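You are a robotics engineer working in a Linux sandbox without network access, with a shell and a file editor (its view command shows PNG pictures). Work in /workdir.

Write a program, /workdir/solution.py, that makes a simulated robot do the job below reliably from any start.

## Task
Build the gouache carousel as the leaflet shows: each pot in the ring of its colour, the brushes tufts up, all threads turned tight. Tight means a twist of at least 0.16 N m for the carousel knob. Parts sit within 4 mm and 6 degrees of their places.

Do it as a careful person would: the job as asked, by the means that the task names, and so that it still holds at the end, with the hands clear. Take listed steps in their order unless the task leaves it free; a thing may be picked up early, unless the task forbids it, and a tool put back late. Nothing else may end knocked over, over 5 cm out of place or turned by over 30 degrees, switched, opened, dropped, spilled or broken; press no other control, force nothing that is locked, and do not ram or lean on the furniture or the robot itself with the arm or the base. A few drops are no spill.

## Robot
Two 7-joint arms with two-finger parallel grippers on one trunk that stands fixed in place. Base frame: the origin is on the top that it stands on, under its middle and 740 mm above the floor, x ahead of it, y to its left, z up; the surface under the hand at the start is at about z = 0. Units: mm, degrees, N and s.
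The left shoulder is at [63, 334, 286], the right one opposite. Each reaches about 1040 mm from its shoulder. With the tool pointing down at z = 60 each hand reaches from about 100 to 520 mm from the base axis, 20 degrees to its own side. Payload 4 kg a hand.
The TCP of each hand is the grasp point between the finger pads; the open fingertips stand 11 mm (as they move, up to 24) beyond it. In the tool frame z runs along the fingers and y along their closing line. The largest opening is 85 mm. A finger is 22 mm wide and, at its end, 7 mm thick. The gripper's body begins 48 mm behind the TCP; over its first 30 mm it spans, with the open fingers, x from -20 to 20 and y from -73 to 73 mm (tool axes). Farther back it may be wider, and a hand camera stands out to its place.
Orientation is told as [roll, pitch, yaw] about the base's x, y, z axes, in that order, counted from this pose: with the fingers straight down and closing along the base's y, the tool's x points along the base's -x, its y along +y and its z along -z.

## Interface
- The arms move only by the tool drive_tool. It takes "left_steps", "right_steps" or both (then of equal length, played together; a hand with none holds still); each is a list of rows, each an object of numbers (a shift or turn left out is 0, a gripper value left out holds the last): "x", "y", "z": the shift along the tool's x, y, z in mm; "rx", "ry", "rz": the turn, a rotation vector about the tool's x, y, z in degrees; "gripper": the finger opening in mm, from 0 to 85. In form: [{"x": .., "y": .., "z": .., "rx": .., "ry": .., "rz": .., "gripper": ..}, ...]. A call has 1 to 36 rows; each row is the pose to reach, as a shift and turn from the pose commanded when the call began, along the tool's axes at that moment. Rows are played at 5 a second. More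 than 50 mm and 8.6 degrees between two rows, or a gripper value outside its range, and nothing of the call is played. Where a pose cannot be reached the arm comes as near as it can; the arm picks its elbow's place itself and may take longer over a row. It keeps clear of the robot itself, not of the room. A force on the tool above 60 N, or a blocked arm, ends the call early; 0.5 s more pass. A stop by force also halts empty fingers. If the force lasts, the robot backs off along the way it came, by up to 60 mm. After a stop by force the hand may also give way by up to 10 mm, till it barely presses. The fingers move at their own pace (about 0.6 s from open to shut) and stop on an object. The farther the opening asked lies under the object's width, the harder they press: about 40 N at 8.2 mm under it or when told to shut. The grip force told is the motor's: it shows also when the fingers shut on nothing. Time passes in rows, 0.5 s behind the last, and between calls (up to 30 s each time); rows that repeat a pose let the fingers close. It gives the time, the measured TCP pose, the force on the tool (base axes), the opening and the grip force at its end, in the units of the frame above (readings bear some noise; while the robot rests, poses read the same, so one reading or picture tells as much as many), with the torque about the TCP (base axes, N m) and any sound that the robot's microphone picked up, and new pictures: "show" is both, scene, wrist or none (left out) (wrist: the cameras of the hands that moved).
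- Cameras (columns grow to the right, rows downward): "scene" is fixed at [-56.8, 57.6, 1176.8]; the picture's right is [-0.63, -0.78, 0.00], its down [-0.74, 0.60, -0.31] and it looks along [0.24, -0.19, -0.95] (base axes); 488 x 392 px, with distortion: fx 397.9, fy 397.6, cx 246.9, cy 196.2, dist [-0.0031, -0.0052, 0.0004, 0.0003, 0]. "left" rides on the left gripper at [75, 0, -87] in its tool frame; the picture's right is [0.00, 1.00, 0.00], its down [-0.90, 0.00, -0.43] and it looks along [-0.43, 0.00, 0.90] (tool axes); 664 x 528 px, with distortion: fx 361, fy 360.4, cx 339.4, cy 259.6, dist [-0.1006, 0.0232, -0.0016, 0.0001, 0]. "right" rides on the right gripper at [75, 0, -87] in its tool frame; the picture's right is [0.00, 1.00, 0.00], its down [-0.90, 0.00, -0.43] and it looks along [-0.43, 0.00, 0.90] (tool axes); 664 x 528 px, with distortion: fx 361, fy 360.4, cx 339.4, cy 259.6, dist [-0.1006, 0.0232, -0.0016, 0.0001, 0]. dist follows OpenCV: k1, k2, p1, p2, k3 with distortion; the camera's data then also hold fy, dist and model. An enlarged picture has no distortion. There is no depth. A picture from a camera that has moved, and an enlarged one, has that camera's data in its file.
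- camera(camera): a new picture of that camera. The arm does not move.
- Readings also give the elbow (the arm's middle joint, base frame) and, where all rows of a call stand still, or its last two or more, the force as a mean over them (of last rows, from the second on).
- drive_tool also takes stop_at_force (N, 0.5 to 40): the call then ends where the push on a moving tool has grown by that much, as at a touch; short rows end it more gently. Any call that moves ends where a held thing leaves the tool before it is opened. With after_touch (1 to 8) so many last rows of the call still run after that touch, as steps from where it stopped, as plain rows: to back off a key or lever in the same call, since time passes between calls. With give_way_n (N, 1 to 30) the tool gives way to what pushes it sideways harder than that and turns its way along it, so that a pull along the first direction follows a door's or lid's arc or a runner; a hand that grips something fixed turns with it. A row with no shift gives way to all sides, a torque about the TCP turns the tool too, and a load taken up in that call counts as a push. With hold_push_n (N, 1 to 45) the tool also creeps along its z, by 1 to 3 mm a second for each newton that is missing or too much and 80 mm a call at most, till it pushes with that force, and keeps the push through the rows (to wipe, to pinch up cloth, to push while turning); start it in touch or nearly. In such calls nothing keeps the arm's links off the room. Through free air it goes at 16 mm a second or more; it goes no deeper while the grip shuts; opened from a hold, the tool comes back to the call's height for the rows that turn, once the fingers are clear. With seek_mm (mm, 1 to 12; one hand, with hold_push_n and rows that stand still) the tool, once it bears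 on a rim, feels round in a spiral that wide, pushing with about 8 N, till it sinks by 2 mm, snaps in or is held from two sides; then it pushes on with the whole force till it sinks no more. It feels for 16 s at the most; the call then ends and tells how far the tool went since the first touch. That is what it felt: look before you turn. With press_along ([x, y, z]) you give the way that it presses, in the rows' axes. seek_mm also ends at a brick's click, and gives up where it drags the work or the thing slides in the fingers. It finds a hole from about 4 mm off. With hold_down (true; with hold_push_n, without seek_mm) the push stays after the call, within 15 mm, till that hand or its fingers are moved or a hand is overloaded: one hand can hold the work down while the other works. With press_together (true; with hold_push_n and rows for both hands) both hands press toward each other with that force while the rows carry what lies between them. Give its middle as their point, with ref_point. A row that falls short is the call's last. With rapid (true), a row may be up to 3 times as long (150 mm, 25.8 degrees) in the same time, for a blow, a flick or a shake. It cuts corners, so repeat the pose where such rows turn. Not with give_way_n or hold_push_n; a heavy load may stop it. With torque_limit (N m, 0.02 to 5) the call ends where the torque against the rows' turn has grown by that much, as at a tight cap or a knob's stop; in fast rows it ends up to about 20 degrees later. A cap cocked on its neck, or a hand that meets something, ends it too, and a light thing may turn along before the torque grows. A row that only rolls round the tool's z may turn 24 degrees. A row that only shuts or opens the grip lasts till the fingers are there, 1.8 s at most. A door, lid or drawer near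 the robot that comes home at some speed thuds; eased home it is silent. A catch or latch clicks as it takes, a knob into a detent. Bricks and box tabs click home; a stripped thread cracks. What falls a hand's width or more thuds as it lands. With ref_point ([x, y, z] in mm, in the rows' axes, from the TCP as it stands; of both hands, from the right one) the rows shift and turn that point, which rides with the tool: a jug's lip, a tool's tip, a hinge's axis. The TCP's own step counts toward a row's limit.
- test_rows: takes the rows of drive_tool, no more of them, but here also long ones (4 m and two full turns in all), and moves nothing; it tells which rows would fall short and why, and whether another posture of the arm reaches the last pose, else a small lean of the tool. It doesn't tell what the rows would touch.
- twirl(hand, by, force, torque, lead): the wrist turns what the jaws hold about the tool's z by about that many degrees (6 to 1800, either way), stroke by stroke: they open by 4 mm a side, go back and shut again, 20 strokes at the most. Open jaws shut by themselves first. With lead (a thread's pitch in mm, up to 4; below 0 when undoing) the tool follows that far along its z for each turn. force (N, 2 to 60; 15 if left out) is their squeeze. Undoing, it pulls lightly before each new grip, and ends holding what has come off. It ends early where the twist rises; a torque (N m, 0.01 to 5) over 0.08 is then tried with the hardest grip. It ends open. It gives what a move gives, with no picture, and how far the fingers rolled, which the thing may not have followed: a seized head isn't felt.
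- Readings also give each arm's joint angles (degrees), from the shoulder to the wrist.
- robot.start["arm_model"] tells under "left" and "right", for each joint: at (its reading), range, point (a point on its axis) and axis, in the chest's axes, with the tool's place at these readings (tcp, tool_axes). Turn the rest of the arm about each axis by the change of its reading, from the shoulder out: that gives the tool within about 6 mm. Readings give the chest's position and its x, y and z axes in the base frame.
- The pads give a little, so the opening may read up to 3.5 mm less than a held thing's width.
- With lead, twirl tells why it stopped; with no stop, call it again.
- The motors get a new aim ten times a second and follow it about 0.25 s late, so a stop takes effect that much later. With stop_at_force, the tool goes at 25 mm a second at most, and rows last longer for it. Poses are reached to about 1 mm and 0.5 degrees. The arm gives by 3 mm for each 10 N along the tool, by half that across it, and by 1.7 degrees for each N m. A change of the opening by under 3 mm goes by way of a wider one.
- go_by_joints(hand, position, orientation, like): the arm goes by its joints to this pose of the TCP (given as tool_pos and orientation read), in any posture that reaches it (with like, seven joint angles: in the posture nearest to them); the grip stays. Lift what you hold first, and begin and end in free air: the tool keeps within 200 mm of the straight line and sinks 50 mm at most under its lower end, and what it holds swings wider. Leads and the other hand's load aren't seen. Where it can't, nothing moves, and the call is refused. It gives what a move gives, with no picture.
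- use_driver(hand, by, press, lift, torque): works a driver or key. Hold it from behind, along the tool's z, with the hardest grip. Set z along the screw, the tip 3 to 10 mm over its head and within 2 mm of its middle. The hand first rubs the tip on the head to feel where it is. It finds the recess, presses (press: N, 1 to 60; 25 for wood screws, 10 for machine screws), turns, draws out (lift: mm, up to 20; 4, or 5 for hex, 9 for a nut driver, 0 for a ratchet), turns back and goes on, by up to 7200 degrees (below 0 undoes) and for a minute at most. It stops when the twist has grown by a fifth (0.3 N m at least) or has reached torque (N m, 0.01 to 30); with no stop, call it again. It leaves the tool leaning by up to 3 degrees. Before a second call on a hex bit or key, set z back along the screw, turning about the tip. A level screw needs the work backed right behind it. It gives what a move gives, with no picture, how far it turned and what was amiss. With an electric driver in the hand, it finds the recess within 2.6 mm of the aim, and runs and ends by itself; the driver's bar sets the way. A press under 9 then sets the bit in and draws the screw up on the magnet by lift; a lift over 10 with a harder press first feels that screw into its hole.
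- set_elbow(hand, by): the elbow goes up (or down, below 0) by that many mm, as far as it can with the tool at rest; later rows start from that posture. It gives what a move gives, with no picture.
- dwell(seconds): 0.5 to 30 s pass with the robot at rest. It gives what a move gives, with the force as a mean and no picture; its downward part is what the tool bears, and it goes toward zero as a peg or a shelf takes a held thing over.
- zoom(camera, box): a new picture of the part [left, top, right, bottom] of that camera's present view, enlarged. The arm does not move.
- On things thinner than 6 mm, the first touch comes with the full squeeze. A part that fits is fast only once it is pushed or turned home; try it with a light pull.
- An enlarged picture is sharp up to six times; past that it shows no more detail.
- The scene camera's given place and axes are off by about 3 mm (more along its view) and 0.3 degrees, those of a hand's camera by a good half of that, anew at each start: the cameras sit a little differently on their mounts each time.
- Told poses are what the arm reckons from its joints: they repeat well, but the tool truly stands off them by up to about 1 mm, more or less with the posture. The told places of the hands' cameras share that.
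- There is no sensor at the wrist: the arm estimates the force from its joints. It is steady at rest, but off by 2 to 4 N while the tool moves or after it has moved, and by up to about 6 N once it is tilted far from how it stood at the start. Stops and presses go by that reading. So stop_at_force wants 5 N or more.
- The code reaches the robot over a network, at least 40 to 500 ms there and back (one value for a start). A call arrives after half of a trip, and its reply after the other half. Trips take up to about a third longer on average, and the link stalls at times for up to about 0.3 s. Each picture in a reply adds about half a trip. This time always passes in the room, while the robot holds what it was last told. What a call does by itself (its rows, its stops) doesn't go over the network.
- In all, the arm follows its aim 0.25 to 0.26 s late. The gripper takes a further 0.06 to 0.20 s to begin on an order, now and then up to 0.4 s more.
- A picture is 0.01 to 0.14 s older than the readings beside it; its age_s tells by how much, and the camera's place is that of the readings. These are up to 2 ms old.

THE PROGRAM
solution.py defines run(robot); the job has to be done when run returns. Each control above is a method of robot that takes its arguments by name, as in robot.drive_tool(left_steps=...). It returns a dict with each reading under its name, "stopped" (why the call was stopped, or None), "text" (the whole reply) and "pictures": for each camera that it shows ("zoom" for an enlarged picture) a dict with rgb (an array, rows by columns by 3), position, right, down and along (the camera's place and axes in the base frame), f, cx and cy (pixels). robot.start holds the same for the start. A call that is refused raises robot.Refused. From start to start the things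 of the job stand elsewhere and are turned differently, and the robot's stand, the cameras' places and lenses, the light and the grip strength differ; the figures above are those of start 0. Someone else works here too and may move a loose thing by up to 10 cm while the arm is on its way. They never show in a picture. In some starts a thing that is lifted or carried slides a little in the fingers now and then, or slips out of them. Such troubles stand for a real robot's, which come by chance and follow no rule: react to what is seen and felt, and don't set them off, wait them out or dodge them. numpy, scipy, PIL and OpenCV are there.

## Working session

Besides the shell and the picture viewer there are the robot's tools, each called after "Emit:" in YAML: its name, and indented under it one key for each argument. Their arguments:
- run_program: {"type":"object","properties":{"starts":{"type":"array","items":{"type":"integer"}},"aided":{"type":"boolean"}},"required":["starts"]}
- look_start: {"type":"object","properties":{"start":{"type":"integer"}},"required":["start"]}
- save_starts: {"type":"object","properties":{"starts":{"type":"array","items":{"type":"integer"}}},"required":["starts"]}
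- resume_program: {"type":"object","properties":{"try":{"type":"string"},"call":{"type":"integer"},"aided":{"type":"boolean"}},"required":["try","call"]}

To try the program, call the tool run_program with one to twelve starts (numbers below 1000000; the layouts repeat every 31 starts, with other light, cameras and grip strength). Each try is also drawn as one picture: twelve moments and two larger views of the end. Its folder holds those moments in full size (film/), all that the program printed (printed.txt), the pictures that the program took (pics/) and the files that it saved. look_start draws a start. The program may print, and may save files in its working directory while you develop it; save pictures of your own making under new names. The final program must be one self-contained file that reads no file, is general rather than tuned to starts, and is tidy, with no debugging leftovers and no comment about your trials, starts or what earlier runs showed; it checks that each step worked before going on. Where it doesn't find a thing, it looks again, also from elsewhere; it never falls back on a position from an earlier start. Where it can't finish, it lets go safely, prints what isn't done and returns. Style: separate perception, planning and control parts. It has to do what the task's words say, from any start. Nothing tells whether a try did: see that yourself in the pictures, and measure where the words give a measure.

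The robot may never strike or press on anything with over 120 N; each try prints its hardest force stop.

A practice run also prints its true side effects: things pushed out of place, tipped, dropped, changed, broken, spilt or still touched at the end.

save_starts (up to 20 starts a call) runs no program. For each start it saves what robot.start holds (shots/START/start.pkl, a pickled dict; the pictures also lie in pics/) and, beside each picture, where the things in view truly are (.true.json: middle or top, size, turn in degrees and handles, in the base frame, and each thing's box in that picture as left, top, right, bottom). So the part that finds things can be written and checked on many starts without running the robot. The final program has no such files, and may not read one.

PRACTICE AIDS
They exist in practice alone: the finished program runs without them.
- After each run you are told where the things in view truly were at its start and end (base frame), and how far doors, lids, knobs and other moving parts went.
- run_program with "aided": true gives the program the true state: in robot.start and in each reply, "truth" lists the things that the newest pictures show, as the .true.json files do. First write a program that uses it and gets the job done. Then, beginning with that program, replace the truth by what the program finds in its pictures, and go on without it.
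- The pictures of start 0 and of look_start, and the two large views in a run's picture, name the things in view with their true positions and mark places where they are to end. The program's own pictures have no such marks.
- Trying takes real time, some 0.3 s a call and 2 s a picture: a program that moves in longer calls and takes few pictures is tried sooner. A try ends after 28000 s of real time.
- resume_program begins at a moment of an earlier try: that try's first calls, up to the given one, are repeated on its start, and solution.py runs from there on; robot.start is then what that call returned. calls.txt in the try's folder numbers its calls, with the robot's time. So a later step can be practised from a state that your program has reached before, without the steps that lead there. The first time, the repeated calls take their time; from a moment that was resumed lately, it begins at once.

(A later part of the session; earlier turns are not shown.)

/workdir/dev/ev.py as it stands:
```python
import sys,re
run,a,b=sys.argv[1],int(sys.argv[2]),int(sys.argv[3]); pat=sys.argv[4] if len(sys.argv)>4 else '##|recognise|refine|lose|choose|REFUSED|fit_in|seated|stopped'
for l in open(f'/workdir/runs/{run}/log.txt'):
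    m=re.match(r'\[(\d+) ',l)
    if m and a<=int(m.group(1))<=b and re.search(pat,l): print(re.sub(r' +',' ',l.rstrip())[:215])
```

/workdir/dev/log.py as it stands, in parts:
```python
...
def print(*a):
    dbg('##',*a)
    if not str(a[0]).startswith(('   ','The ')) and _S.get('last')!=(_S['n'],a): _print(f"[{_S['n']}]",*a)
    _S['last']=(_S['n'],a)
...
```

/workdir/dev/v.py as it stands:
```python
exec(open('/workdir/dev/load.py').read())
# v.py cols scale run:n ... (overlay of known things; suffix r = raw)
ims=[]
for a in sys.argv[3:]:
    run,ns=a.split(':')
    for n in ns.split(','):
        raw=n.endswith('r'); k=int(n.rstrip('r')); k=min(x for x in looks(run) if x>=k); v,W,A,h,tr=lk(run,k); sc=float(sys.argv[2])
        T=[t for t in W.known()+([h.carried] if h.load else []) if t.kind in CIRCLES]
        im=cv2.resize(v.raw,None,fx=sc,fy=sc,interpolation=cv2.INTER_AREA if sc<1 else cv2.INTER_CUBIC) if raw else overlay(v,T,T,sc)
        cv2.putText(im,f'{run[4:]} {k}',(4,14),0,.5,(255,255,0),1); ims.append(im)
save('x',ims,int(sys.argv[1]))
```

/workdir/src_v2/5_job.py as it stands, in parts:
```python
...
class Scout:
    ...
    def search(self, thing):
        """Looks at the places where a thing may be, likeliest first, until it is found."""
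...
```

Emit:
run_program:
  starts: [16,17,19,20,22,23,24,25]
  aided: true

```text
start 16: the program ran to its end; ended at 1254 s after 558 calls; force stops 0; side effects: none; picture: runs/017_start16/film.png
truly, at the start (base frame, mm): bearing ring middle [174.0, 186.0, 5.0], turned 126.0 degrees; paint wheel middle [470.0, 487.0, 25.0], turned -89.0 degrees; small lemon gouache pot middle [461.0, 51.0, 20.0], turned 86.0 degrees; small gold gouache pot middle [413.0, -28.0, 20.0], turned 107.0 degrees; small orange gouache pot middle [294.0, -141.0, 20.0], turned 73.0 degrees; small scarlet gouache pot middle [408.0, -405.0, 20.0], turned -118.0 degrees; small rose gouache pot middle [405.0, -119.0, 20.0], turned -141.0 degrees; small violet gouache pot middle [488.0, -344.0, 20.0], turned 92.0 degrees; small cobalt gouache pot middle [100.0, -184.0, 20.0], turned 141.0 degrees; small turquoise gouache pot middle [230.0, -213.0, 20.0], turned 20.0 degrees; small green gouache pot middle [432.0, -177.0, 20.0], turned -171.0 degrees; small umber gouache pot middle [448.0, 227.0, 20.0], turned 83.0 degrees; small black gouache pot middle [117.0, -102.0, 20.0], turned 21.0 degrees; small white gouache pot middle [188.0, 89.0, 20.0], turned 26.0 degrees; rinsing cup middle [286.0, -69.0, 20.0], turned -86.0 degrees; rinsing cup middle [355.0, -212.0, 20.0], turned 37.0 degrees
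truly, at the end (base frame, mm): paint wheel middle [336.0, 85.0, 49.0], turned 0.0 degrees; small lemon gouache pot middle [335.0, 191.0, 50.0], turned 96.0 degrees; small gold gouache pot middle [389.0, 177.0, 50.0], turned 106.0 degrees; small orange gouache pot middle [428.0, 139.0, 50.0], turned 82.0 degrees; small scarlet gouache pot middle [442.0, 85.0, 50.0], turned -58.0 degrees; small rose gouache pot middle [428.0, 32.0, 50.0], turned 178.0 degrees; small violet gouache pot middle [389.0, -6.0, 50.0], turned 141.0 degrees; small cobalt gouache pot middle [336.0, -21.0, 50.0], turned 130.0 degrees; small turquoise gouache pot middle [283.0, -7.0, 50.0], turned 29.0 degrees; small green gouache pot middle [244.0, 33.0, 50.0], turned -132.0 degrees; small umber gouache pot middle [230.0, 85.0, 50.0], turned 95.0 degrees; small black gouache pot middle [244.0, 138.0, 50.0], turned 90.0 degrees; small white gouache pot middle [283.0, 176.0, 50.0], turned -16.0 degrees; rinsing cup middle [293.0, 56.0, 50.0], turned -77.0 degrees; rinsing cup middle [378.0, 55.0, 50.0], turned 58.0 degrees; gouache brush middle [298.0, 129.0, 119.0], turned -131.0 degrees
[100] Trouble: the white pot is not where it was
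[123] Trouble: there is no room to put the white pot down
calls 558 t 1253.5 cpu 134

start 17: the program ran to its end; ended at 1374 s after 608 calls; force stops 0; side effects: none; picture: runs/017_start17/film.png
truly, at the start (base frame, mm): bearing ring middle [57.0, 190.0, 5.0], turned -75.0 degrees; paint wheel middle [503.0, 437.0, 25.0], turned 62.0 degrees; small lemon gouache pot middle [173.0, -213.0, 20.0], turned 37.0 degrees; small gold gouache pot middle [358.0, -59.0, 20.0], turned 4.0 degrees; small orange gouache pot middle [498.0, 59.0, 20.0], turned -164.0 degrees; small scarlet gouache pot middle [339.0, -138.0, 20.0], turned -3.0 degrees; small rose gouache pot middle [327.0, -281.0, 20.0], turned 168.0 degrees; small violet gouache pot middle [114.0, 58.0, 20.0], turned 166.0 degrees; small cobalt gouache pot middle [483.0, -18.0, 20.0], turned -108.0 degrees; small turquoise gouache pot middle [317.0, -197.0, 20.0], turned -64.0 degrees; small green gouache pot middle [198.0, 56.0, 20.0], turned -178.0 degrees; small umber gouache pot middle [49.0, -220.0, 20.0], turned 138.0 degrees; small black gouache pot middle [185.0, 127.0, 20.0], turned 134.0 degrees; small white gouache pot middle [213.0, -26.0, 20.0], turned -56.0 degrees; rinsing cup middle [449.0, -388.0, 20.0], turned -127.0 degrees; gouache brush middle [200.0, 361.0, 16.0], turned -5.0 degrees
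truly, at the end (base frame, mm): paint wheel middle [335.0, 85.0, 49.0], turned -5.0 degrees; small lemon gouache pot middle [345.0, 191.0, 50.0], turned 67.0 degrees; small gold gouache pot middle [397.0, 171.0, 50.0], turned 36.0 degrees; small orange gouache pot middle [432.0, 130.0, 50.0], turned -164.0 degrees; small scarlet gouache pot middle [442.0, 76.0, 50.0], turned 5.0 degrees; small rose gouache pot middle [422.0, 24.0, 50.0], turned -123.0 degrees; small violet gouache pot middle [380.0, -11.0, 50.0], turned 134.0 degrees; small cobalt gouache pot middle [326.0, -20.0, 50.0], turned -119.0 degrees; small green gouache pot middle [239.0, 41.0, 50.0], turned -177.0 degrees; small umber gouache pot middle [231.0, 95.0, 50.0], turned 137.0 degrees; small black gouache pot middle [249.0, 147.0, 50.0], turned -157.0 degrees; small white gouache pot middle [291.0, 182.0, 50.0], turned -46.0 degrees; rinsing cup middle [291.0, 60.0, 50.0], turned -68.0 degrees; rinsing cup middle [376.0, 51.0, 50.0], turned 7.0 degrees; gouache brush middle [302.0, 132.0, 119.0], turned -151.0 degrees; gouache brush middle [377.0, 129.0, 119.0], turned 47.0 degrees
[116] Trouble: the wheel stopped 11.7 mm short of its place
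[122] Trouble: the wheel stopped 8.7 mm short of its place
[128] Trouble: the wheel stopped 35.7 mm short of its place
[134] Trouble: the wheel stopped 62.3 mm short of its place
[140] Trouble: the wheel stopped 62.3 mm short of its place
[146] Trouble: the wheel stopped 62.3 mm short of its place
[147] Trouble: the wheel does not go into its place
[300] Trouble: the gold pot is not where it was
[561] Trouble: the brush does not stand as it should
calls 608 t 1374.2 cpu 149

start 19: the program ran to its end; ended at 1350 s after 613 calls; force stops 0; side effects: none; picture: runs/017_start19/film.png
truly, at the start (base frame, mm): bearing ring middle [214.0, 229.0, 5.0], turned 40.0 degrees; paint wheel middle [515.0, 412.0, 25.0], turned 47.0 degrees; small lemon gouache pot middle [292.0, -288.0, 20.0], turned 3.0 degrees; small gold gouache pot middle [170.0, -404.0, 20.0], turned -161.0 degrees; small orange gouache pot middle [470.0, -122.0, 20.0], turned -109.0 degrees; small scarlet gouache pot middle [135.0, -228.0, 20.0], turned 130.0 degrees; small rose gouache pot middle [456.0, -60.0, 20.0], turned 114.0 degrees; small violet gouache pot middle [202.0, 59.0, 20.0], turned -104.0 degrees; small cobalt gouache pot middle [372.0, -31.0, 20.0], turned 94.0 degrees; small turquoise gouache pot middle [358.0, -280.0, 20.0], turned -119.0 degrees; small green gouache pot middle [301.0, -63.0, 20.0], turned 94.0 degrees; small umber gouache pot middle [483.0, 104.0, 20.0], turned -112.0 degrees; small black gouache pot middle [553.0, -305.0, 20.0], turned 137.0 degrees; small white gouache pot middle [159.0, -66.0, 20.0], turned -68.0 degrees; rinsing cup middle [230.0, -336.0, 20.0], turned -121.0 degrees; rinsing cup middle [485.0, -241.0, 20.0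], turned -1.0 degrees
truly, at the end (base frame, mm): paint wheel middle [335.0, 85.0, 49.0], turned -3.0 degrees; small lemon gouache pot middle [341.0, 191.0, 50.0], turned 13.0 degrees; small gold gouache pot middle [393.0, 175.0, 50.0], turned -124.0 degrees; small orange gouache pot middle [431.0, 133.0, 50.0], turned -90.0 degrees; small scarlet gouache pot middle [442.0, 79.0, 50.0], turned 99.0 degrees; small rose gouache pot middle [425.0, 27.0, 50.0], turned 114.0 degrees; small violet gouache pot middle [383.0, -9.0, 50.0], turned -125.0 degrees; small cobalt gouache pot middle [330.0, -21.0, 50.0], turned 93.0 degrees; small turquoise gouache pot middle [277.0, -4.0, 50.0], turned -109.0 degrees; small green gouache pot middle [241.0, 38.0, 50.0], turned 154.0 degrees; small umber gouache pot middle [230.0, 92.0, 50.0], turned -82.0 degrees; small black gouache pot middle [247.0, 144.0, 50.0], turned 116.0 degrees; small white gouache pot middle [287.0, 180.0, 50.0], turned -69.0 degrees; rinsing cup middle [377.0, 53.0, 50.0], turned -84.0 degrees; rinsing cup middle [292.0, 58.0, 50.0], turned 16.0 degrees; gouache brush middle [300.0, 131.0, 119.0], turned -145.0 degrees
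[46] Trouble: the bearing ring is not where it was
[156] Trouble: the wheel slipped out of the fingers
[184] Trouble: the wheel stopped 5.7 mm short of its place
[568] Trouble: the brush does not stand as it should
calls 613 t 1350.2 cpu 149

start 20: the program ran to its end; ended at 1474 s after 622 calls; force stops 0; side effects: none; picture: runs/017_start20/film.png
truly, at the start (base frame, mm): bearing ring middle [192.0, -22.0, 5.0], turned 76.0 degrees; paint wheel middle [505.0, 164.0, 25.0], turned 19.0 degrees; small lemon gouache pot middle [462.0, -124.0, 20.0], turned -101.0 degrees; small orange gouache pot middle [468.0, -61.0, 20.0], turned 12.0 degrees; small scarlet gouache pot middle [120.0, -172.0, 20.0], turned -116.0 degrees; small rose gouache pot middle [290.0, -415.0, 20.0], turned -8.0 degrees; small turquoise gouache pot middle [397.0, -631.0, 20.0], turned 100.0 degrees; small green gouache pot middle [471.0, -276.0, 20.0], turned -169.0 degrees; small umber gouache pot middle [363.0, -296.0, 20.0], turned -98.0 degrees; small black gouache pot middle [469.0, -450.0, 20.0], turned 87.0 degrees; small white gouache pot middle [108.0, -252.0, 20.0], turned 85.0 degrees; rinsing cup middle [186.0, -259.0, 20.0], turned 13.0 degrees; rinsing cup middle [288.0, -284.0, 20.0], turned -51.0 degrees; gouache brush middle [137.0, 146.0, 16.0], turned 17.0 degrees; gouache brush middle [173.0, 157.0, 16.0], turned 17.0 degrees; gouache brush middle [209.0, 168.0, 16.0], turned 17.0 degrees
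truly, at the end (base frame, mm): paint wheel middle [335.0, -114.0, 49.0], turned 0.0 degrees; small lemon gouache pot middle [335.0, -8.0, 50.0], turned -95.0 degrees; small gold gouache pot middle [388.0, -23.0, 50.0], turned -126.0 degrees; small orange gouache pot middle [427.0, -62.0, 50.0], turned 1.0 degrees; small scarlet gouache pot middle [441.0, -116.0, 50.0], turned -155.0 degrees; small rose gouache pot middle [426.0, -168.0, 50.0], turned 32.0 degrees; small violet gouache pot middle [388.0, -206.0, 50.0], turned -92.0 degrees; small cobalt gouache pot middle [335.0, -220.0, 50.0], turned -42.0 degrees; small turquoise gouache pot middle [282.0, -205.0, 50.0], turned 170.0 degrees; small green gouache pot middle [244.0, -167.0, 50.0], turned -128.0 degrees; small umber gouache pot middle [229.0, -114.0, 50.0], turned -109.0 degrees; small black gouache pot middle [244.0, -61.0, 50.0], turned 167.0 degrees; small white gouache pot middle [282.0, -22.0, 50.0], turned 75.0 degrees; rinsing cup middle [292.0, -144.0, 50.0], turned 54.0 degrees; rinsing cup middle [377.0, -144.0, 50.0], turned -36.0 degrees; gouache brush middle [298.0, -70.0, 119.0], turned 139.0 degrees
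[159] Trouble: the knob is not on the spindle
[272] Trouble: the scarlet pot is not where it was
calls 622 t 1474.1 cpu 238

start 22: the program ran to its end; ended at 1270 s after 554 calls; force stops 0; side effects: none; picture: runs/017_start22/film.png
truly, at the start (base frame, mm): bearing ring middle [132.0, 83.0, 5.0], turned -129.0 degrees; paint wheel middle [533.0, 333.0, 25.0], turned 140.0 degrees; small lemon gouache pot middle [207.0, -427.0, 20.0], turned -110.0 degrees; small gold gouache pot middle [139.0, -27.0, 20.0], turned -138.0 degrees; small orange gouache pot middle [443.0, -127.0, 20.0], turned -72.0 degrees; small scarlet gouache pot middle [466.0, 52.0, 20.0], turned -10.0 degrees; small rose gouache pot middle [364.0, -500.0, 20.0], turned -53.0 degrees; small violet gouache pot middle [53.0, -198.0, 20.0], turned -98.0 degrees; small cobalt gouache pot middle [523.0, -386.0, 20.0], turned 60.0 degrees; small turquoise gouache pot middle [450.0, -21.0, 20.0], turned 90.0 degrees; small green gouache pot middle [300.0, -524.0, 20.0], turned 34.0 degrees; small umber gouache pot middle [610.0, -457.0, 20.0], turned -2.0 degrees; small black gouache pot middle [226.0, 108.0, 20.0], turned 131.0 degrees; small white gouache pot middle [366.0, -384.0, 20.0], turned -148.0 degrees; rinsing cup middle [329.0, -158.0, 20.0], turned -133.0 degrees; rinsing cup middle [188.0, -232.0, 20.0], turned -60.0 degrees
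truly, at the end (base frame, mm): paint wheel middle [336.0, -15.0, 49.0], turned 2.0 degrees; small lemon gouache pot middle [332.0, 91.0, 50.0], turned -98.0 degrees; small gold gouache pot middle [385.0, 79.0, 50.0], turned -127.0 degrees; small orange gouache pot middle [426.0, 41.0, 50.0], turned -60.0 degrees; small scarlet gouache pot middle [442.0, -10.0, 50.0], turned -18.0 degrees; small rose gouache pot middle [430.0, -64.0, 50.0], turned -3.0 degrees; small violet gouache pot middle [393.0, -105.0, 50.0], turned -148.0 degrees; small cobalt gouache pot middle [340.0, -121.0, 50.0], turned 21.0 degrees; small turquoise gouache pot middle [287.0, -109.0, 50.0], turned -151.0 degrees; small green gouache pot middle [247.0, -71.0, 50.0], turned 154.0 degrees; small umber gouache pot middle [230.0, -19.0, 50.0], turned 68.0 degrees; small black gouache pot middle [242.0, 34.0, 50.0], turned 110.0 degrees; small white gouache pot middle [279.0, 75.0, 50.0], turned -78.0 degrees; rinsing cup middle [295.0, -47.0, 50.0], turned -114.0 degrees; rinsing cup middle [380.0, -43.0, 50.0], turned -30.0 degrees; gouache brush middle [296.0, 27.0, 119.0], turned -151.0 degrees
[97] Trouble: the turquoise pot is not where it was
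489 REFUSED
calls 554 t 1270.0 cpu 121

start 23: the program ran to its end; ended at 1410 s after 610 calls; force stops 0; side effects: none; picture: runs/017_start23/film.png
truly, at the start (base frame, mm): bearing ring middle [62.0, 212.0, 5.0], turned 125.0 degrees; paint wheel middle [506.0, 304.0, 25.0], turned -67.0 degrees; small lemon gouache pot middle [279.0, -317.0, 20.0], turned 80.0 degrees; small gold gouache pot middle [104.0, -104.0, 20.0], turned 97.0 degrees; small orange gouache pot middle [452.0, -343.0, 20.0], turned 19.0 degrees; small scarlet gouache pot middle [566.0, -387.0, 20.0], turned 148.0 degrees; small rose gouache pot middle [164.0, -151.0, 20.0], turned -45.0 degrees; small violet gouache pot middle [371.0, -142.0, 20.0], turned 59.0 degrees; small cobalt gouache pot middle [229.0, -459.0, 20.0], turned 160.0 degrees; small turquoise gouache pot middle [451.0, -44.0, 20.0], turned 127.0 degrees; small green gouache pot middle [277.0, -240.0, 20.0], turned 17.0 degrees; small umber gouache pot middle [213.0, 42.0, 20.0], turned -77.0 degrees; small black gouache pot middle [179.0, -34.0, 20.0], turned -52.0 degrees; small white gouache pot middle [387.0, -456.0, 20.0], turned 148.0 degrees; rinsing cup middle [368.0, -238.0, 20.0], turned -9.0 degrees; rinsing cup middle [292.0, -153.0, 20.0], turned -12.0 degrees
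truly, at the end (base frame, mm): paint wheel middle [335.0, -15.0, 49.0], turned 4.0 degrees; small lemon gouache pot middle [328.0, 91.0, 50.0], turned 111.0 degrees; small gold gouache pot middle [381.0, 79.0, 50.0], turned 138.0 degrees; small orange gouache pot middle [423.0, 45.0, 50.0], turned 89.0 degrees; small scarlet gouache pot middle [441.0, -8.0, 50.0], turned -132.0 degrees; small rose gouache pot middle [430.0, -61.0, 50.0], turned 45.0 degrees; small violet gouache pot middle [395.0, -104.0, 50.0], turned 87.0 degrees; small cobalt gouache pot middle [343.0, -120.0, 50.0], turned -119.0 degrees; small turquoise gouache pot middle [288.0, -110.0, 50.0], turned 118.0 degrees; small green gouache pot middle [247.0, -75.0, 50.0], turned -14.0 degrees; small umber gouache pot middle [230.0, -22.0, 50.0], turned -106.0 degrees; small black gouache pot middle [240.0, 32.0, 50.0], turned -2.0 degrees; small white gouache pot middle [276.0, 73.0, 50.0], turned -131.0 degrees; rinsing cup middle [379.0, -42.0, 50.0], turned 0.0 degrees; rinsing cup middle [295.0, -48.0, 50.0], turned -2.0 degrees; gouache brush middle [294.0, 27.0, 119.0], turned -65.0 degrees
[146] Trouble: the wheel stopped 47.8 mm short of its place
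[152] Trouble: the wheel stopped 47.9 mm short of its place
[158] Trouble: the wheel stopped 60.4 mm short of its place
[164] Trouble: the wheel stopped 48.8 mm short of its place
[170] Trouble: the wheel stopped 62.0 mm short of its place
[176] Trouble: the wheel stopped 62.1 mm short of its place
[177] Trouble: the wheel does not go into its place
calls 610 t 1409.7 cpu 143

start 24: the program ran to its end; ended at 1192 s after 532 calls; force stops 0; side effects: none; picture: runs/017_start24/film.png
truly, at the start (base frame, mm): bearing ring middle [237.0, 42.0, 5.0], turned 49.0 degrees; paint wheel middle [518.0, 167.0, 25.0], turned 17.0 degrees; small lemon gouache pot middle [252.0, -405.0, 20.0], turned 154.0 degrees; small gold gouache pot middle [143.0, -199.0, 20.0], turned -15.0 degrees; small orange gouache pot middle [400.0, -302.0, 20.0], turned 70.0 degrees; small scarlet gouache pot middle [192.0, -74.0, 20.0], turned 110.0 degrees; small rose gouache pot middle [359.0, -489.0, 20.0], turned -31.0 degrees; small violet gouache pot middle [207.0, -255.0, 20.0], turned -66.0 degrees; small cobalt gouache pot middle [437.0, -235.0, 20.0], turned -70.0 degrees; small turquoise gouache pot middle [274.0, -483.0, 20.0], turned 170.0 degrees; small green gouache pot middle [565.0, -491.0, 20.0], turned 55.0 degrees; small umber gouache pot middle [202.0, -198.0, 20.0], turned 98.0 degrees; small black gouache pot middle [298.0, -311.0, 20.0], turned 78.0 degrees; small white gouache pot middle [470.0, -339.0, 20.0], turned 143.0 degrees; rinsing cup middle [487.0, -153.0, 20.0], turned -170.0 degrees; rinsing cup middle [478.0, -59.0, 20.0], turned -147.0 degrees
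truly, at the end (base frame, mm): paint wheel middle [335.0, -115.0, 49.0], turned 2.0 degrees; small lemon gouache pot middle [332.0, -9.0, 50.0], turned -144.0 degrees; small gold gouache pot middle [385.0, -23.0, 50.0], turned -23.0 degrees; small orange gouache pot middle [425.0, -59.0, 50.0], turned 112.0 degrees; small scarlet gouache pot middle [440.0, -113.0, 50.0], turned 112.0 degrees; small rose gouache pot middle [427.0, -166.0, 50.0], turned 20.0 degrees; small violet gouache pot middle [391.0, -206.0, 50.0], turned -24.0 degrees; small cobalt gouache pot middle [338.0, -222.0, 50.0], turned -77.0 degrees; small turquoise gouache pot middle [285.0, -208.0, 50.0], turned -127.0 degrees; small green gouache pot middle [245.0, -171.0, 50.0], turned 145.0 degrees; small umber gouache pot middle [229.0, -118.0, 50.0], turned 178.0 degrees; small black gouache pot middle [242.0, -65.0, 50.0], turned 108.0 degrees; small white gouache pot middle [280.0, -25.0, 50.0], turned -166.0 degrees; rinsing cup middle [293.0, -146.0, 50.0], turned -138.0 degrees; rinsing cup middle [378.0, -144.0, 50.0], turned -164.0 degrees; gouache brush middle [371.0, -70.0, 119.0], turned -49.0 degrees
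[387] Trouble: the black pot is not where it was
calls 532 t 1191.7 cpu 113

start 25: the program ran to its end; ended at 1182 s after 505 calls; force stops 0; side effects: none; picture: runs/017_start25/film.png
truly, at the start (base frame, mm): bearing ring middle [195.0, 56.0, 5.0], turned 104.0 degrees; paint wheel middle [530.0, 358.0, 25.0], turned 55.0 degrees; small lemon gouache pot middle [440.0, -427.0, 20.0], turned 25.0 degrees; small gold gouache pot middle [140.0, -50.0, 20.0], turned -176.0 degrees; small orange gouache pot middle [214.0, -56.0, 20.0], turned 122.0 degrees; small scarlet gouache pot middle [502.0, -472.0, 20.0], turned 30.0 degrees; small rose gouache pot middle [112.0, -240.0, 20.0], turned -32.0 degrees; small violet gouache pot middle [148.0, -124.0, 20.0], turned 168.0 degrees; small cobalt gouache pot middle [349.0, -220.0, 20.0], turned 177.0 degrees; small turquoise gouache pot middle [355.0, -362.0, 20.0], turned 6.0 degrees; small green gouache pot middle [405.0, -302.0, 20.0], turned 44.0 degrees; small umber gouache pot middle [257.0, 143.0, 20.0], turned 10.0 degrees; small black gouache pot middle [243.0, -302.0, 20.0], turned 57.0 degrees; small white gouache pot middle [252.0, -396.0, 20.0], turned -25.0 degrees; rinsing cup middle [369.0, -496.0, 20.0], turned 99.0 degrees; rinsing cup middle [471.0, -91.0, 20.0], turned 150.0 degrees
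truly, at the end (base frame, mm): paint wheel middle [335.0, -15.0, 49.0], turned 1.0 degrees; small lemon gouache pot middle [334.0, 90.0, 50.0], turned 54.0 degrees; small gold gouache pot middle [388.0, 77.0, 50.0], turned -154.0 degrees; small orange gouache pot middle [427.0, 39.0, 50.0], turned 114.0 degrees; small scarlet gouache pot middle [442.0, -14.0, 50.0], turned 91.0 degrees; small rose gouache pot middle [428.0, -67.0, 50.0], turned -32.0 degrees; small violet gouache pot middle [390.0, -107.0, 50.0], turned -152.0 degrees; small cobalt gouache pot middle [337.0, -120.0, 50.0], turned -173.0 degrees; small turquoise gouache pot middle [284.0, -107.0, 50.0], turned 57.0 degrees; small green gouache pot middle [244.0, -69.0, 50.0], turned 104.0 degrees; small umber gouache pot middle [230.0, -16.0, 50.0], turned -1.0 degrees; small black gouache pot middle [243.0, 36.0, 50.0], turned 56.0 degrees; small white gouache pot middle [282.0, 76.0, 50.0], turned 55.0 degrees; rinsing cup middle [293.0, -45.0, 50.0], turned -180.0 degrees; rinsing cup middle [378.0, -44.0, 50.0], turned 132.0 degrees; gouache brush middle [298.0, 29.0, 119.0], turned -152.0 degrees
[240] Trouble: the lemon pot is not where it was
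calls 505 t 1182.3 cpu 118
```

```bash
cd /workdir && f() { python3 dev/ev.py $1 $2 $3 "$4" | sed -e 's/ e\[[^]]*\]\[[^]]*\]//' -e "s/{[^}]*}//" -e 's/stop_at_force=6.0//' -e 's/stopped in row.*/STOP/' | cut -c1-150; }; for s in 17 23; do grep -h "calibrate" runs/017_start$s/log.txt | cut -c1-140; done; f 017_start17 104 130 'fit_in|stop_at|refine'; f 017_start17 150 175 'fit_in|stop_at|track|##' ; echo; f 017_start23 134 166 'fit_in|stop_at|refine';  f 017_start23 178 205 'fit_in|stop_at|track|##'
```

```text
[31 85s]    calibrate left [ 0.58 -0.49 -1.12] [-0.28  0.12  0.03] base [334.15  84.64   0.  ]
[41 116s]    calibrate right [-0.04  1.72  0.44] [-0.1   0.03  0.02] base [335.5   85.03   0.  ]
[30 85s]    calibrate left [-1.25 -0.77 -3.07] [0.02 0.   0.05] base [334.93 -14.83   0.  ]
[40 117s]    calibrate right [ 1.25 -1.13  2.22] [-0.09 -0.01 -0.05] base [335.36 -15.44   0.  ]
[104 230s] drive l 9x  -> [503.4, 436.1, 48.5] F [1.0, 1.3, 0.6] Tz 0.31 w 53.7 0.0
[106 233s] drive l 6x stop_at_force=25.0 -> [503.8, 436.0, 69.0] F [1.6, 1.4, -3.9] Tz -0.24 w 40.0 29.4
[112 245s] fit_in_hand sup 0.89 d [-0.03 -0.08 -0.35] rot [ 0.12 -0.08 0.07] hold [ 0.04 -0.08 48.35]
[114 247s] fit_in_hand sup 0.89 d [ 0. -0. 0.] rot [ 0. -0. 0.] hold [ 0.05 -0.08 48.35]
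[116 255s] drive l 34x  -> [335.2, 84.4, 83.7] F [-3.1, 2.8, -4.8] Tz -0.19 w 40.0 29.4 STOP
[118 258s] fit_in_hand sup 0.90 d [-0.15 0.02 -0.01] rot [-0.01 -0.26 0.08] hold [-0.1 -0.06 48.34]
[120 260s] fit_in_hand sup 0.90 d [ 0. -0. -0.] rot [-0.01 0.01 0. ] hold [-0.1 -0.07 48.34]
[122 268s] drive l 34x  -> [335.3, 84.4, 80.7] F [-0.9, 0.5, -4.7] Tz -0.02 w 40.0 29.7 STOP
[124 271s] fit_in_hand sup 0.89 d [-0.15 0. -0. ] rot [-0.01 -0.24 0.06] hold [-0.25 -0.06 48.34]
[126 273s] fit_in_hand sup 0.90 d [ 0.01 0. -0. ] rot [0. 0.01 0.01] hold [-0.24 -0.06 48.34]
[128 278s] drive l 34x  -> [333.6, 86.8, 107.7] F [-0.2, -0.3, -2.0] Tz 0.04 w 39.7 29.1 STOP
[130 281s] fit_in_hand sup 0.91 d [ 2.81 0.27 -0.03] rot [-0.48 5.36 0.65] hold [ 2.57 0.21 48.32]
[150 308s] fit_in_hand sup 0.89 d [-1.07 -0.07 -0.01] rot [ 0.15 -2.13 0.13] hold [ 0.35 -0. 48.31]
[152 310s] fit_in_hand sup 0.88 d [-0. -0. 0.] rot [-0.01 0.02 -0. ] hold [ 0.34 -0.01 48.32]
[154 314s] drive l 6x  -> [435.3, 475.1, 48.7] F [-0.5, -0.6, -2.8] Tz -0.08 w 39.7 29.1
[160 322s] track base [335.32 85.14 0.17]
[160 322s] ## The left hand takes the wheel to: on the bearing
[166 332s] drive l 9x  -> [435.9, 474.3, 48.6] F [1.0, 1.4, 1.3] Tz -0.08 w 53.2 0.1
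[168 335s] drive l 6x stop_at_force=25.0 -> [435.2, 474.8, 69.0] F [-1.2, 1.0, -3.6] Tz -0.12 w 38.1 28.4
[172 344s] fit_in_hand sup 0.92 d [ 0.31 -0.06 -0.16] rot [ 0.11 -0.14 2.54] hold [ 0.44 -0.06 48.64]
[174 346s] fit_in_hand sup 0.91 d [-0. 0. 0.] rot [ 0. -0.01 0.01] hold [ 0.44 -0.06 48.65]

[134 288s] drive l 9x  -> [505.7, 304.2, 48.2] F [1.1, 1.2, 1.8] Tz 0.12 w 53.7 0.0
[136 292s] drive l 6x stop_at_force=25.0 -> [505.8, 304.1, 69.2] F [0.1, 3.1, -4.0] Tz 0.04 w 38.1 22.9
[142 309s] fit_in_hand sup 0.91 d [ 0.22 -0.15 0.02] rot [-0.07 -0.04 -3.04] hold [ 0.28 -0.15 48.42]
[144 311s] fit_in_hand sup 0.91 d [-0. 0. -0.] rot [-0.01 0. -0. ] hold [ 0.28 -0.15 48.42]
[146 315s] drive l 34x  -> [335.5, -15.8, 120.3] F [0.3, 1.6, -4.5] Tz 0.0 w 38.1 22.6 STOP
[148 318s] fit_in_hand sup 0.92 d [ 0.04 -0.01 0.02] rot [ 0.03 0.08 -0.03] hold [ 0.32 -0.16 48.43]
[150 320s] fit_in_hand sup 0.91 d [ 0. -0. -0.] rot [-0. -0. -0.] hold [ 0.33 -0.16 48.43]
[152 324s] drive l 34x  -> [335.5, -15.6, 120.4] F [2.0, 0.8, -1.1] Tz -0.12 w 38.1 22.4 STOP
[154 327s] fit_in_hand sup 0.91 d [ 0.07 -0.02 0.01] rot [ 0.04 0.14 -0.03] hold [ 0.39 -0.19 48.44]
[156 329s] fit_in_hand sup 0.91 d [0. 0. 0.01] rot [ 0. -0. -0.01] hold [ 0.4 -0.19 48.45]
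[158 332s] drive l 34x  -> [333.0, -18.1, 132.9] F [0.3, 2.1, -2.7] Tz 0.05 w 38.1 22.4 STOP
[160 334s] fit_in_hand sup 0.91 d [ 0.61 -0.1 -0.01] rot [ 0.24 1.19 -0.05] hold [ 1. -0.29 48.44]
[162 336s] fit_in_hand sup 0.91 d [ 0. 0. -0.] rot [-0. -0. -0.] hold [ 1.01 -0.29 48.44]
[164 340s] drive l 34x  -> [337.9, -13.6, 121.3] F [-0.6, 1.3, -1.6] Tz 0.17 w 38.1 22.5 STOP
[166 343s] fit_in_hand sup 0.92 d [-0.66 -0. -0.01] rot [-0.02 -1.29 -0.13] hold [ 0.35 -0.29 48.44]
[182 366s] fit_in_hand sup 0.92 d [-0.06 -0.01 0. ] rot [ 0.01 -0.08 -0.01] hold [ 0.31 -0.3 48.43]
[184 368s] fit_in_hand sup 0.92 d [-0. 0. 0.01] rot [ 0. -0. -0.] hold [ 0.31 -0.3 48.44]
[186 372s] drive l 6x  -> [434.8, 350.0, 48.6] F [1.1, 1.9, -2.8] Tz 0.04 w 38.1 22.6
[192 381s] track base [335.38 -15.47 0.22]
[192 381s] ## The left hand takes the wheel to: on the bearing
[198 392s] drive l 9x  -> [434.9, 349.7, 48.6] F [0.6, 1.0, 1.8] Tz -0.03 w 53.2 0.0
[200 396s] drive l 6x stop_at_force=25.0 -> [434.9, 350.1, 68.8] F [-0.2, 1.3, -3.2] Tz 0.08 w 39.2 22.9
[205 405s] fit_in_hand sup 0.91 d [-0.12 -0.16 -0.25] rot [-0.05 -0.04 -0.4 ] hold [ 0.4 -0.16 48.35]
```

```bash
cd /workdir && cat > dev/f.sh <<'E'
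#!/bin/bash
python3 /workdir/dev/ev.py $1 $2 $3 "${4:-##|recognise|refine|lose|choose|REFUSED|fit_in|seated|stopped}" | sed -e 's/ e\[[^]]*\]\[[^]]*\]//' -e "s/{[^}]*}//" -e 's/stop_at_force=6.0//' -e 's/stopped in row.*/STOP/' | grep -v "TEXT [lr]" | cut -c1-${5:-160}
E
chmod +x dev/f.sh; dev/f.sh 017_start17 552 575; echo; dev/f.sh 017_start19 559 580; echo; dev/f.sh 017_start20 128 185 '##|seated|twist|TEXT fing|recog|fit_in|lose'; echo; dev/f.sh 017_start16 112 130; grep REFUSED runs/017_start22/log.txt | cut -c1-700
```

```text
[552 1222s] fit_in_hand sup 0.84 d [-0.19 0.01 -0.03] rot [-0. -0.1 -0. ] hold [-77.62 0.06 63.33]
[557 1232s] looks_seated brush False sup 0.42 d [-1.6 1.53 -0.14]
[561 1240s] looks_seated brush False sup 0.00 d [0. 0. 0.]
[561 1240s] lose brush [377.04 125.83 120.12] place
[561 1240s] ## Trouble: the brush does not stand as it should
[565 1247s] recognise brush n1 at [259.21 42.11 57.78] -> mid [389.42 138.26 90.01] axis [ 0.02 -0.02 -1. ] merit 0.89 lead 0.04 truth []
[567 1253s] recognise brush n2 at [389.42 138.26 90.01] -> mid [542.71 50.38 2.3 ] axis [-0. -1. -0.] merit 0.80 lead 0.05 truth []
[569 1260s] recognise brush n1 at [377.04 125.83 120.12] -> mid [510.13 128.32 90.03] axis [-0.03 0.02 -1. ] merit 0.05 lead 0.05 truth []
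[571 1266s] recognise brush n1 at [302.79 132.67 120.08] -> mid [412.32 129.49 83.34] axis [ 0.36 -0.01 -0.93] merit 0.48 lead 0.48 truth []
[573 1271s] recognise brush n1 at [377.04 125.83 30. ] -> mid [535.64 43.51 12.15] axis [ 0.01 1. -0.02] merit 0.67 lead 0.07 truth []

[559 1199s] fit_in_hand sup 0.80 d [-0.16 -0.08 -0.05] rot [ 0.02 -0.1 0.03] hold [-77.84 -0.1 62.62]
[564 1208s] looks_seated brush False sup 0.50 d [-0.18 -0. -0.41]
[568 1215s] looks_seated brush False sup 0.00 d [0. 0. 0.]
[568 1215s] lose brush [375.33 127.66 120.02] place
[568 1215s] ## Trouble: the brush does not stand as it should
[572 1222s] recognise brush n1 at [262.28 28.65 46.08] -> mid [436.57 182.48 107.59] axis [0.54 0.84 0.07] merit 0.61 lead 0.61 truth []
[574 1227s] recognise brush n2 at [436.57 182.48 107.59] -> mid [377.92 133.12 197.97] axis [-0.3 -0.24 -0.92] merit 0.66 lead 0.16 truth []
[576 1233s] recognise brush n3 at [377.92 133.12 197.97] -> mid [345.54 136.87 228.84] axis [-0.25 0.16 0.95] merit 0.55 lead 0.01 truth []
[579 1251s] recognise brush n4 at [345.54 136.87 228.84] -> mid [376.32 130.59 118.38] axis [0.02 0.03 1. ] merit 0.75 lead 0.28 truth []
[579 1251s] choose cost 55 lean 27/65 opening 22.0
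[579 1251s] ## The left hand takes the brush to: tube 2

[129 266s] fit_in_hand sup 0.63 d [-0.98 -0.32 0.89] rot [ 0. 0.09 -0. ] hold [-1.18 -0.38 45.03]
[132 295s] TEXT fingers rolled: 300.0 | strokes: 2 | stopped: the grip shut on nothing
[136 306s] TEXT fingers rolled: 0.0 | strokes: 0 | stopped: the jaws are shut, and hold nothing
[140 313s] TEXT fingers rolled: 0.0 | strokes: 0 | stopped: the jaws are shut, and hold nothing
[144 321s] TEXT fingers rolled: 0.0 | strokes: 0 | stopped: the jaws are shut, and hold nothing
[148 328s] TEXT fingers rolled: 0.0 | strokes: 0 | stopped: the jaws are shut, and hold nothing
[152 336s] TEXT fingers rolled: 0.0 | strokes: 0 | stopped: the jaws are shut, and hold nothing
[156 343s] ## The knob resists with 0.00 N m and is not yet down tight
[159 346s] lose knob [ 335.36 -114.78 92.27] tighten
[159 346s] ## Trouble: the knob is not on the spindle
[165 356s] recognise knob n1 at [ 391.17 -105.94 48.83] -> mid [ 388.84 -103.87 42.57] axis [0.15 0.07 0.99] merit 1.21 lead 0.35 truth []
[168 367s] recognise knob n2 at [ 388.84 -103.87 42.57] -> mid [ 388.97 -104.8 48.22] axis [-0.93 0.36 0.09] merit 1.38 lead 0.28 truth []
[171 376s] recognise knob n3 at [ 388.97 -104.8 48.22] -> mid [ 390.74 -104.27 49.3 ] axis [-0.93 0.36 0. ] merit 1.28 lead 0.27 truth []
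[171 376s] ## The left hand takes the knob to: a free place
[179 415s] lose knob [ 391.11 -104.45 49.3 ] pick
[184 437s] fit_in_hand sup 0.49 d [ 0.28 -0.04 -0.49] rot [-0. 0.06 -0.01] hold [-16.25 -0.04 30.49]

[112 241s] recognise white pot n3 at [242.46 158.96 19.76] -> mid [242.6 158.97 19.84] axis [-0.01 -0. 1. ] merit 1.36 lead 0.29 truth [('small white gouache po
[112 241s] choose cost 12 lean 12/12 opening 47.0
[112 241s] ## The left hand takes the white pot to: a free place
[115 248s] refine [242.88 159.01 0. ] truth [[243.0, 159.0, 20.0]] mid [242.88 159.01 20. ]
[117 251s] refine [242.78 158.81 0. ] truth [[243.0, 159.0, 20.0]] mid [242.78 158.81 20. ]
[119 255s] lose white pot [242.78 158.81 20. ] pick
[123 261s] fit_in_hand sup 0.61 d [-0.09 0.08 -0.94] rot [-0. -3.65 0. ] hold [ 6.94 0.08 47.87]
[123 261s] ## Trouble: there is no room to put the white pot down
[125 265s] fit_in_hand sup 0.64 d [-0.22 -0.04 0.11] rot [-0. -0.28 0. ] hold [ 6.72 0.04 47.98]
[127 267s] fit_in_hand sup 0.69 d [ 0.24 -0.08 -0.18] rot [ 0.01 0.31 -0. ] hold [ 6.96 -0.04 47.8 ]
[489 1109s] go_by_joints REFUSED it found no way there; nothing moved {'hand': 'left', 'position': [347.54111345976713, 54.156478293217205, 187.67547217562242], 'orientation': [-6.3611093629270335e-15, 51.699999999999484, 39.99999999999999], 'like': [14.179273954497178, 40.275739873466, 0.0, 96.11113986177148, -39.934880297588236, 82.42293761898378, 145.63022862634668]} ([-31.0, 21.0, 1.8, 138.5, -48.1, 49.7, -24.2], [46.9, 2.6, 1.8, 100.5, 0.1, 66.8, -0.1])
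```

```bash
cd /workdir && dev/f.sh 017_start20 119 135 '.' 170 | grep -v "track\|show=" ; grep -h "fit_in_hand" runs/01[67]_*/log.txt | python3 -c "
import sys,re,numpy as np
R=[]
for l in sys.stdin:
    m=re.search(r'sup ([\d.]+) d \[(.*?)\] rot \[(.*?)\] hold \[(.*?)\]',l); R.append([float(m[1]),*map(float,m[2].split()),*map(float,m[3].split()),*map(float,m[4].split())])
R=np.array(R); np.set_printoptions(precision=2,suppress=True,linewidth=150); print(len(R))
big=(np.abs(R[:,5])>1.6)|(np.linalg.norm(R[:,1:4],axis=1)>3); print(R[big][:,[0,1,3,5,7,9]].T.round(1).tolist())"
python3 dev/v.py 3 0.6 017_start20:127,129,159 017_start17:557,561 017_start19:564
```

```text
[119 248s] drive r 4x -> [249.9, -539.4, 79.0] F [-0.9, -0.3, 1.1] Tz 0.09 w 51.7 0.1
[120 249s] refine [ 250.47 -539.83 0. ] truth [] mid [ 250.47 -539.83 18. ]
[121 252s] drive r 9x  -> [250.6, -540.1, 43.9] F [-1.3, -0.6, -0.4] Tz 0.07 w 51.7 0.1
[122 254s] drive r 3x -> [250.8, -540.2, 44.0] F [-1.4, -0.7, 0.3] Tz 0.04 w 37.6 37.7
[122 254s] lose knob [ 250.47 -539.83 18. ] pick
[123 255s] drive r 5x stop_at_force=25.0 -> [250.4, -539.9, 64.2] F [-2.1, 1.3, -1.4] Tz -0.06 w 37.6 37.0
[124 257s] drive r 5x -> [249.9, -539.7, 148.7] F [0.1, 0.3, 0.0] Tz 0.09 w 37.6 37.5
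[125 259s] go_by l -> [509.8, 70.0, 330.4] F [-0.4, -1.4, -1.3] Tz -0.02 w 47.3 0.0
[126 263s] go_by r -> [334.7, -114.6, 172.8] F [-0.9, 0.6, -0.9] Tz 0.06 w 37.6 37.0
[127 264s] fit_in_hand sup 0.47 d [ 0.28 -0.06 0.14] rot [-0. -0.08 -0. ] hold [-0.21 -0.06 44.14]
[128 266s] drive r 4x -> [335.0, -114.6, 142.0] F [-0.4, -0.5, 0.1] Tz 0.13 w 37.6 37.4
[129 266s] fit_in_hand sup 0.63 d [-0.98 -0.32 0.89] rot [ 0. 0.09 -0. ] hold [-1.18 -0.38 45.03]
[130 268s] drive r 2x -> [335.2, -113.5, 134.0] F [-1.3, -1.1, 1.6] Tz 0.14 w 37.6 37.4
[131 269s] drive r 9x  -> [334.7, -114.3, 126.1] F [-2.6, -2.3, -2.7] Tz 0.18 w 37.6 37.6 STOP
[132 295s] twirl r by=1800.0 force=20.0 torque=0.3 lead=1.25 -> [336.1, -113.2, 126.6] F [-1.0, 0.3, 1.4] Tz 0.14 w 0.0 30.4 the grip shut on nothing
[132 295s] TEXT fingers rolled: 300.0 | strokes: 2 | stopped: the grip shut on nothing
[133 298s] dwell r seconds=3.0 -> [336.1, -113.2, 126.6] F [-0.5, 0.3, 1.3] Tz 0.16 w 0.0 30.2
[134 303s] drive r 19x -> [336.6, -113.1, 126.8] F [-2.2, 0.2, -0.1] Tz 0.06 w 0.0 30.8
[135 304s] drive r 2x -> [335.1, -113.9, 119.2] F [-1.9, -1.6, 1.6] Tz 0.19 w 0.0 30.1
765
[[0.7, 0.6, 0.6, 0.7, 0.5, 0.4, 0.8, 0.6, 0.5, 0.6, 0.6, 0.3, 0.6, 0.9, 0.6, 0.9, 0.9, 0.9, 0.9, 0.7, 0.8, 0.7, 0.7, 0.8, 0.4, 0.8, 0.8], [1.4, 0.6, -0.3, -0.1, -0.7, -1.6, 1.3, 0.1, 1.4, -2.0, -1.1, -1.4, 1.5, -0.5, -0.1, 0.0, 2.8, -1.4, -1.1, 1.6, 1.6, 1.3, -1.3, -0.9, -1.8, 1.4, 1.4], [-0.5, -1.1, -0.9, -1.0, 4.1, 3.0, -0.5, -0.9, -0.5, 2.2, 1.2, 2.6, -0.6, 3.4, -0.9, 13.8, -0.0, 0.0, -0.0, -0.7, -0.7, -0.5, -2.8, 3.3, 2.7, -0.7, -0.7], [1.6, -1.7, -2.2, -1.8, 0.1, 0.0, 1.6, -1.7, -3.4, -3.9, -2.6, -0.0, 1.7, -0.6, -3.6, -0.2, 5.4, -2.8, -2.1, 1.8, 1.8, 1.6, 0.7, -1.1, 0.3, 1.6, 1.6], [-0.4, 0.1, 0.1, -0.4, -1.8, -2.6, 0.9, -0.3, -0.8, -2.8,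 -3.9, 10.2, 7.6, -1.0, 6.9, 0.5, 2.6, 1.2, 0.4, 0.2, -0.2, -0.1, -1.9, -1.2, -1.4, 0.7, 1.0], [46.2, 44.2, 45.0, 44.4, 43.6, 50.6, 45.7, 44.8, 24.2, 26.5, 27.7, 39.2, 45.2, 49.1, 47.9, 62.7, 48.3, 48.4, 48.3, 45.6, 46.3, 45.7, 40.0, 49.1, 41.8, 46.5, 45.0]]
```

View /workdir/view/x.png

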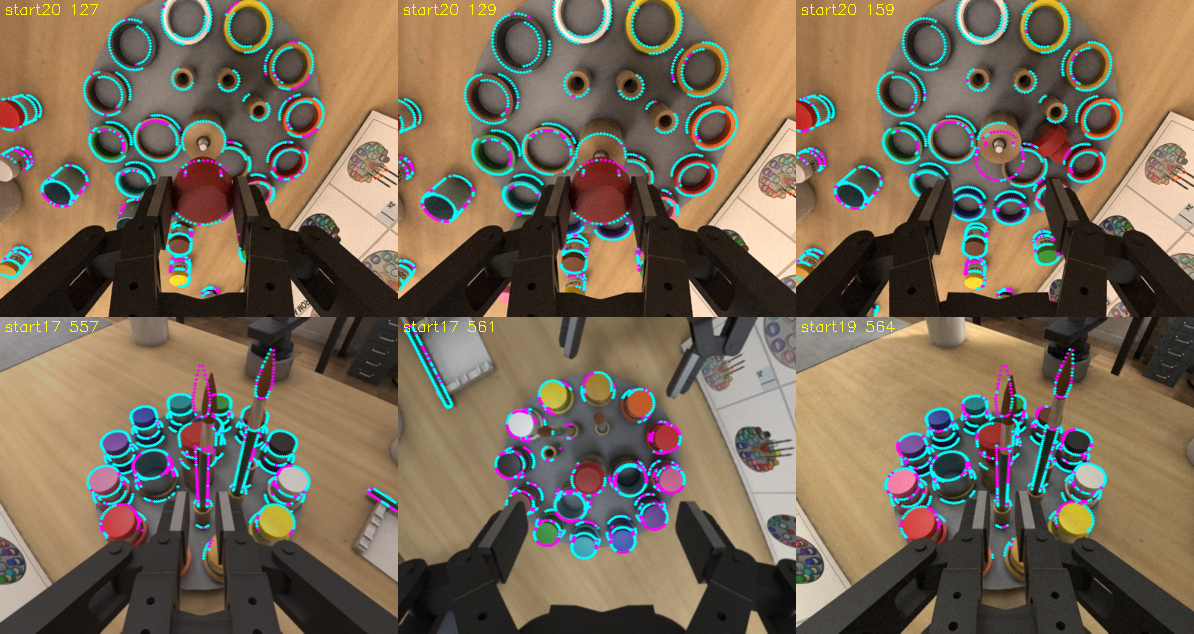

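```bash
cd /workdir && python3 - <<'E'
import glob,re
for f in sorted(glob.glob('runs/01[4-7]_*/log.txt')):
    L=[l for l in open(f) if 'TEXT r' not in l and 'TEXT l' not in l]
    for i,l in enumerate(L):
        if 'takes the knob to: on the thread' in l:
            seg=L[i:i+90]
            try:
                k=next(j for j,x in enumerate(seg) if ' twirl ' in x)
            except StopIteration: continue
            if any('##' in x for x in seg[1:k]): continue
            pick=[x for x in seg[:k] if 'stop_at_force=6' in x]; P=lambda x:[float(a) for a in re.search(r'-> \[(.*?)\]',x)[1].split(',')]
            holds=[re.search(r'hold \[(.*?)\]',x)[1].split() for x in seg[:k] if 'fit_in_hand' in x]
            rolled=[re.search(r'rolled: ([-\d.]+)',x)[1] for x in seg if 'fingers rolled' in x][:3]
            print(f[5:16],'pick z',P(pick[0])[2],'hold',holds[0][0],holds[0][2],holds[-1][0],holds[-1][2],'foot',round(P(pick[-1])[2]-P(pick[0])[2],1),re.search(r'F \[.*?\]',pick[-1])[0],'dxy',[round(a-b,1) for a,b in zip(P(seg[k]),P(pick[-1]))],*rolled)
E
```

```text
014_start1/ pick z 40.2 hold 0.31 40.69 0.35 41.18 foot 81.5 F [-0.7, -0.7, 0.2] dxy [-0.2, 0.8, -0.8] 910.0 -360.0 1020.0
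014_start12 pick z 38.9 hold 0.61 39.76 -0.6 40.1 foot 82.3 F [0.2, -0.6, 0.9] dxy [0.5, -0.8, -2.0] 1010.0 -360.0 1010.0
014_start15 pick z 39.3 hold -0.86 40.88 -0.75 40.77 foot 82.5 F [-1.0, 0.0, 1.7] dxy [0.8, -0.8, -2.8] 1000.0 700.0 430.0
014_start7/ pick z 38.8 hold -0.03 41.51 -0.45 41.69 foot 83.6 F [-0.4, 0.5, -2.0] dxy [0.3, -0.8, -1.2] 1000.0 700.0 431.0
015_start10 pick z 38.7 hold -0.03 39.7 -0. 39.39 foot 82.2 F [-0.4, 0.4, 0.1] dxy [1.2, -0.6, -1.8] 940.0 700.0 520.0
015_start18 pick z 39.2 hold -0.73 40.08 -0.95 40.46 foot 82.3 F [-1.0, -0.6, 1.1] dxy [-0.8, 0.8, -3.4] 950.0 700.0 482.0
015_start21 pick z 37.8 hold 1.23 45.53 0.92 46.06 foot 90.3 F [0.1, -0.5, 1.8] dxy [-0.4, 1.0, -2.5] 1010.0 700.0 700.0
015_start3/ pick z 39.8 hold -0.85 41.22 -1.12 41.37 foot 82.2 F [1.5, -1.3, 1.2] dxy [0.2, -0.5, -2.9] 1030.0 700.0 429.0
016_start11 pick z 39.4 hold -1.2 41.22 -0.93 40.45 foot 82.5 F [-1.1, 2.1, 1.1] dxy [-0.2, -1.3, -3.1] 1020.0 700.0 430.0
016_start13 pick z 38.1 hold -1.57 39.76 -2.29 40.26 foot 82.8 F [0.1, 2.4, 0.8] dxy [0.4, -1.7, -2.4] 1020.0 700.0 -360.0
016_start14 pick z 38.8 hold -1.06 40.6 -1.01 40.11 foot 82.4 F [-1.0, -0.1, -0.4] dxy [0.4, -1.4, -2.9] 1000.0 700.0 455.0
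016_start2/ pick z 38.5 hold -0.71 40.2 -0.52 39.92 foot 82.5 F [-0.9, -0.6, 1.6] dxy [0.4, -0.3, -3.5] 1010.0 700.0 430.0
016_start5/ pick z 39.4 hold -1.75 43.63 -1.76 44.86 foot 84.9 F [1.6, -0.1, 1.3] dxy [1.0, -1.4, -2.6] 1010.0 700.0 430.0
016_start6/ pick z 45.8 hold -0.98 47.58 -2.6 50.63 foot 82.7 F [0.1, -0.4, 0.9] dxy [0.4, -1.1, -2.8] 1000.0 880.0 276.0
016_start8/ pick z 38.8 hold -1. 40.18 -1.12 40.29 foot 82.1 F [0.5, 1.0, 1.5] dxy [-0.3, -0.5, -2.7] 1020.0 700.0 430.0
016_start9/ pick z 39.0 hold -0.34 40.34 -0.71 40.26 foot 82.5 F [1.4, -0.2, 1.3] dxy [0.2, -0.5, -3.2] 1010.0 700.0 430.0
017_start16 pick z 39.2 hold -1.35 41.53 -0.23 39.91 foot 82.3 F [0.4, 0.7, -0.5] dxy [0.5, -0.4, -3.4] 1000.0 1000.0 145.0
017_start17 pick z 38.8 hold -1.52 41.37 -1.27 41.44 foot 83.0 F [-0.6, -0.3, 1.5] dxy [1.2, -1.0, -2.6] 1000.0 1000.0 145.0
017_start19 pick z 38.0 hold -0.23 40.3 -0.45 40.53 foot 83.5 F [0.3, -0.4, 1.1] dxy [-0.2, -0.7, -2.9] 1000.0 1000.0 145.0
017_start20 pick z 43.9 hold -0.21 44.14 -1.18 45.03 foot 82.2 F [-2.6, -2.3, -2.7] dxy [1.4, 1.1, 0.5] 300.0 0.0 0.0
017_start20 pick z 39.4 hold -0.82 40.26 -1.23 40.84 foot 82.2 F [-0.5, 0.6, 1.9] dxy [0.2, -1.0, -3.0] 1020.0 1020.0 119.0
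017_start22 pick z 38.9 hold -1.27 40.23 -1.5 40.7 foot 82.2 F [0.0, 3.7, 3.7] dxy [-0.6, 0.1, -3.4] 930.0 930.0 300.0
017_start23 pick z 38.6 hold -0.64 40.66 -0.84 40.01 foot 82.4 F [-0.5, 0.0, 1.3] dxy [1.5, -0.9, -3.2] 1010.0 1010.0 123.0
017_start24 pick z 39.1 hold -0.56 40.37 -0.73 40.63 foot 82.7 F [-0.5, -0.1, 0.4] dxy [0.2, -0.5, -3.4] 1020.0 1020.0 119.0
017_start25 pick z 39.0 hold -0.7 40.77 -0.67 40.4 foot 82.8 F [0.1, 0.1, 1.0] dxy [-0.7, 0.9, -1.7] 930.0 930.0 301.0
```

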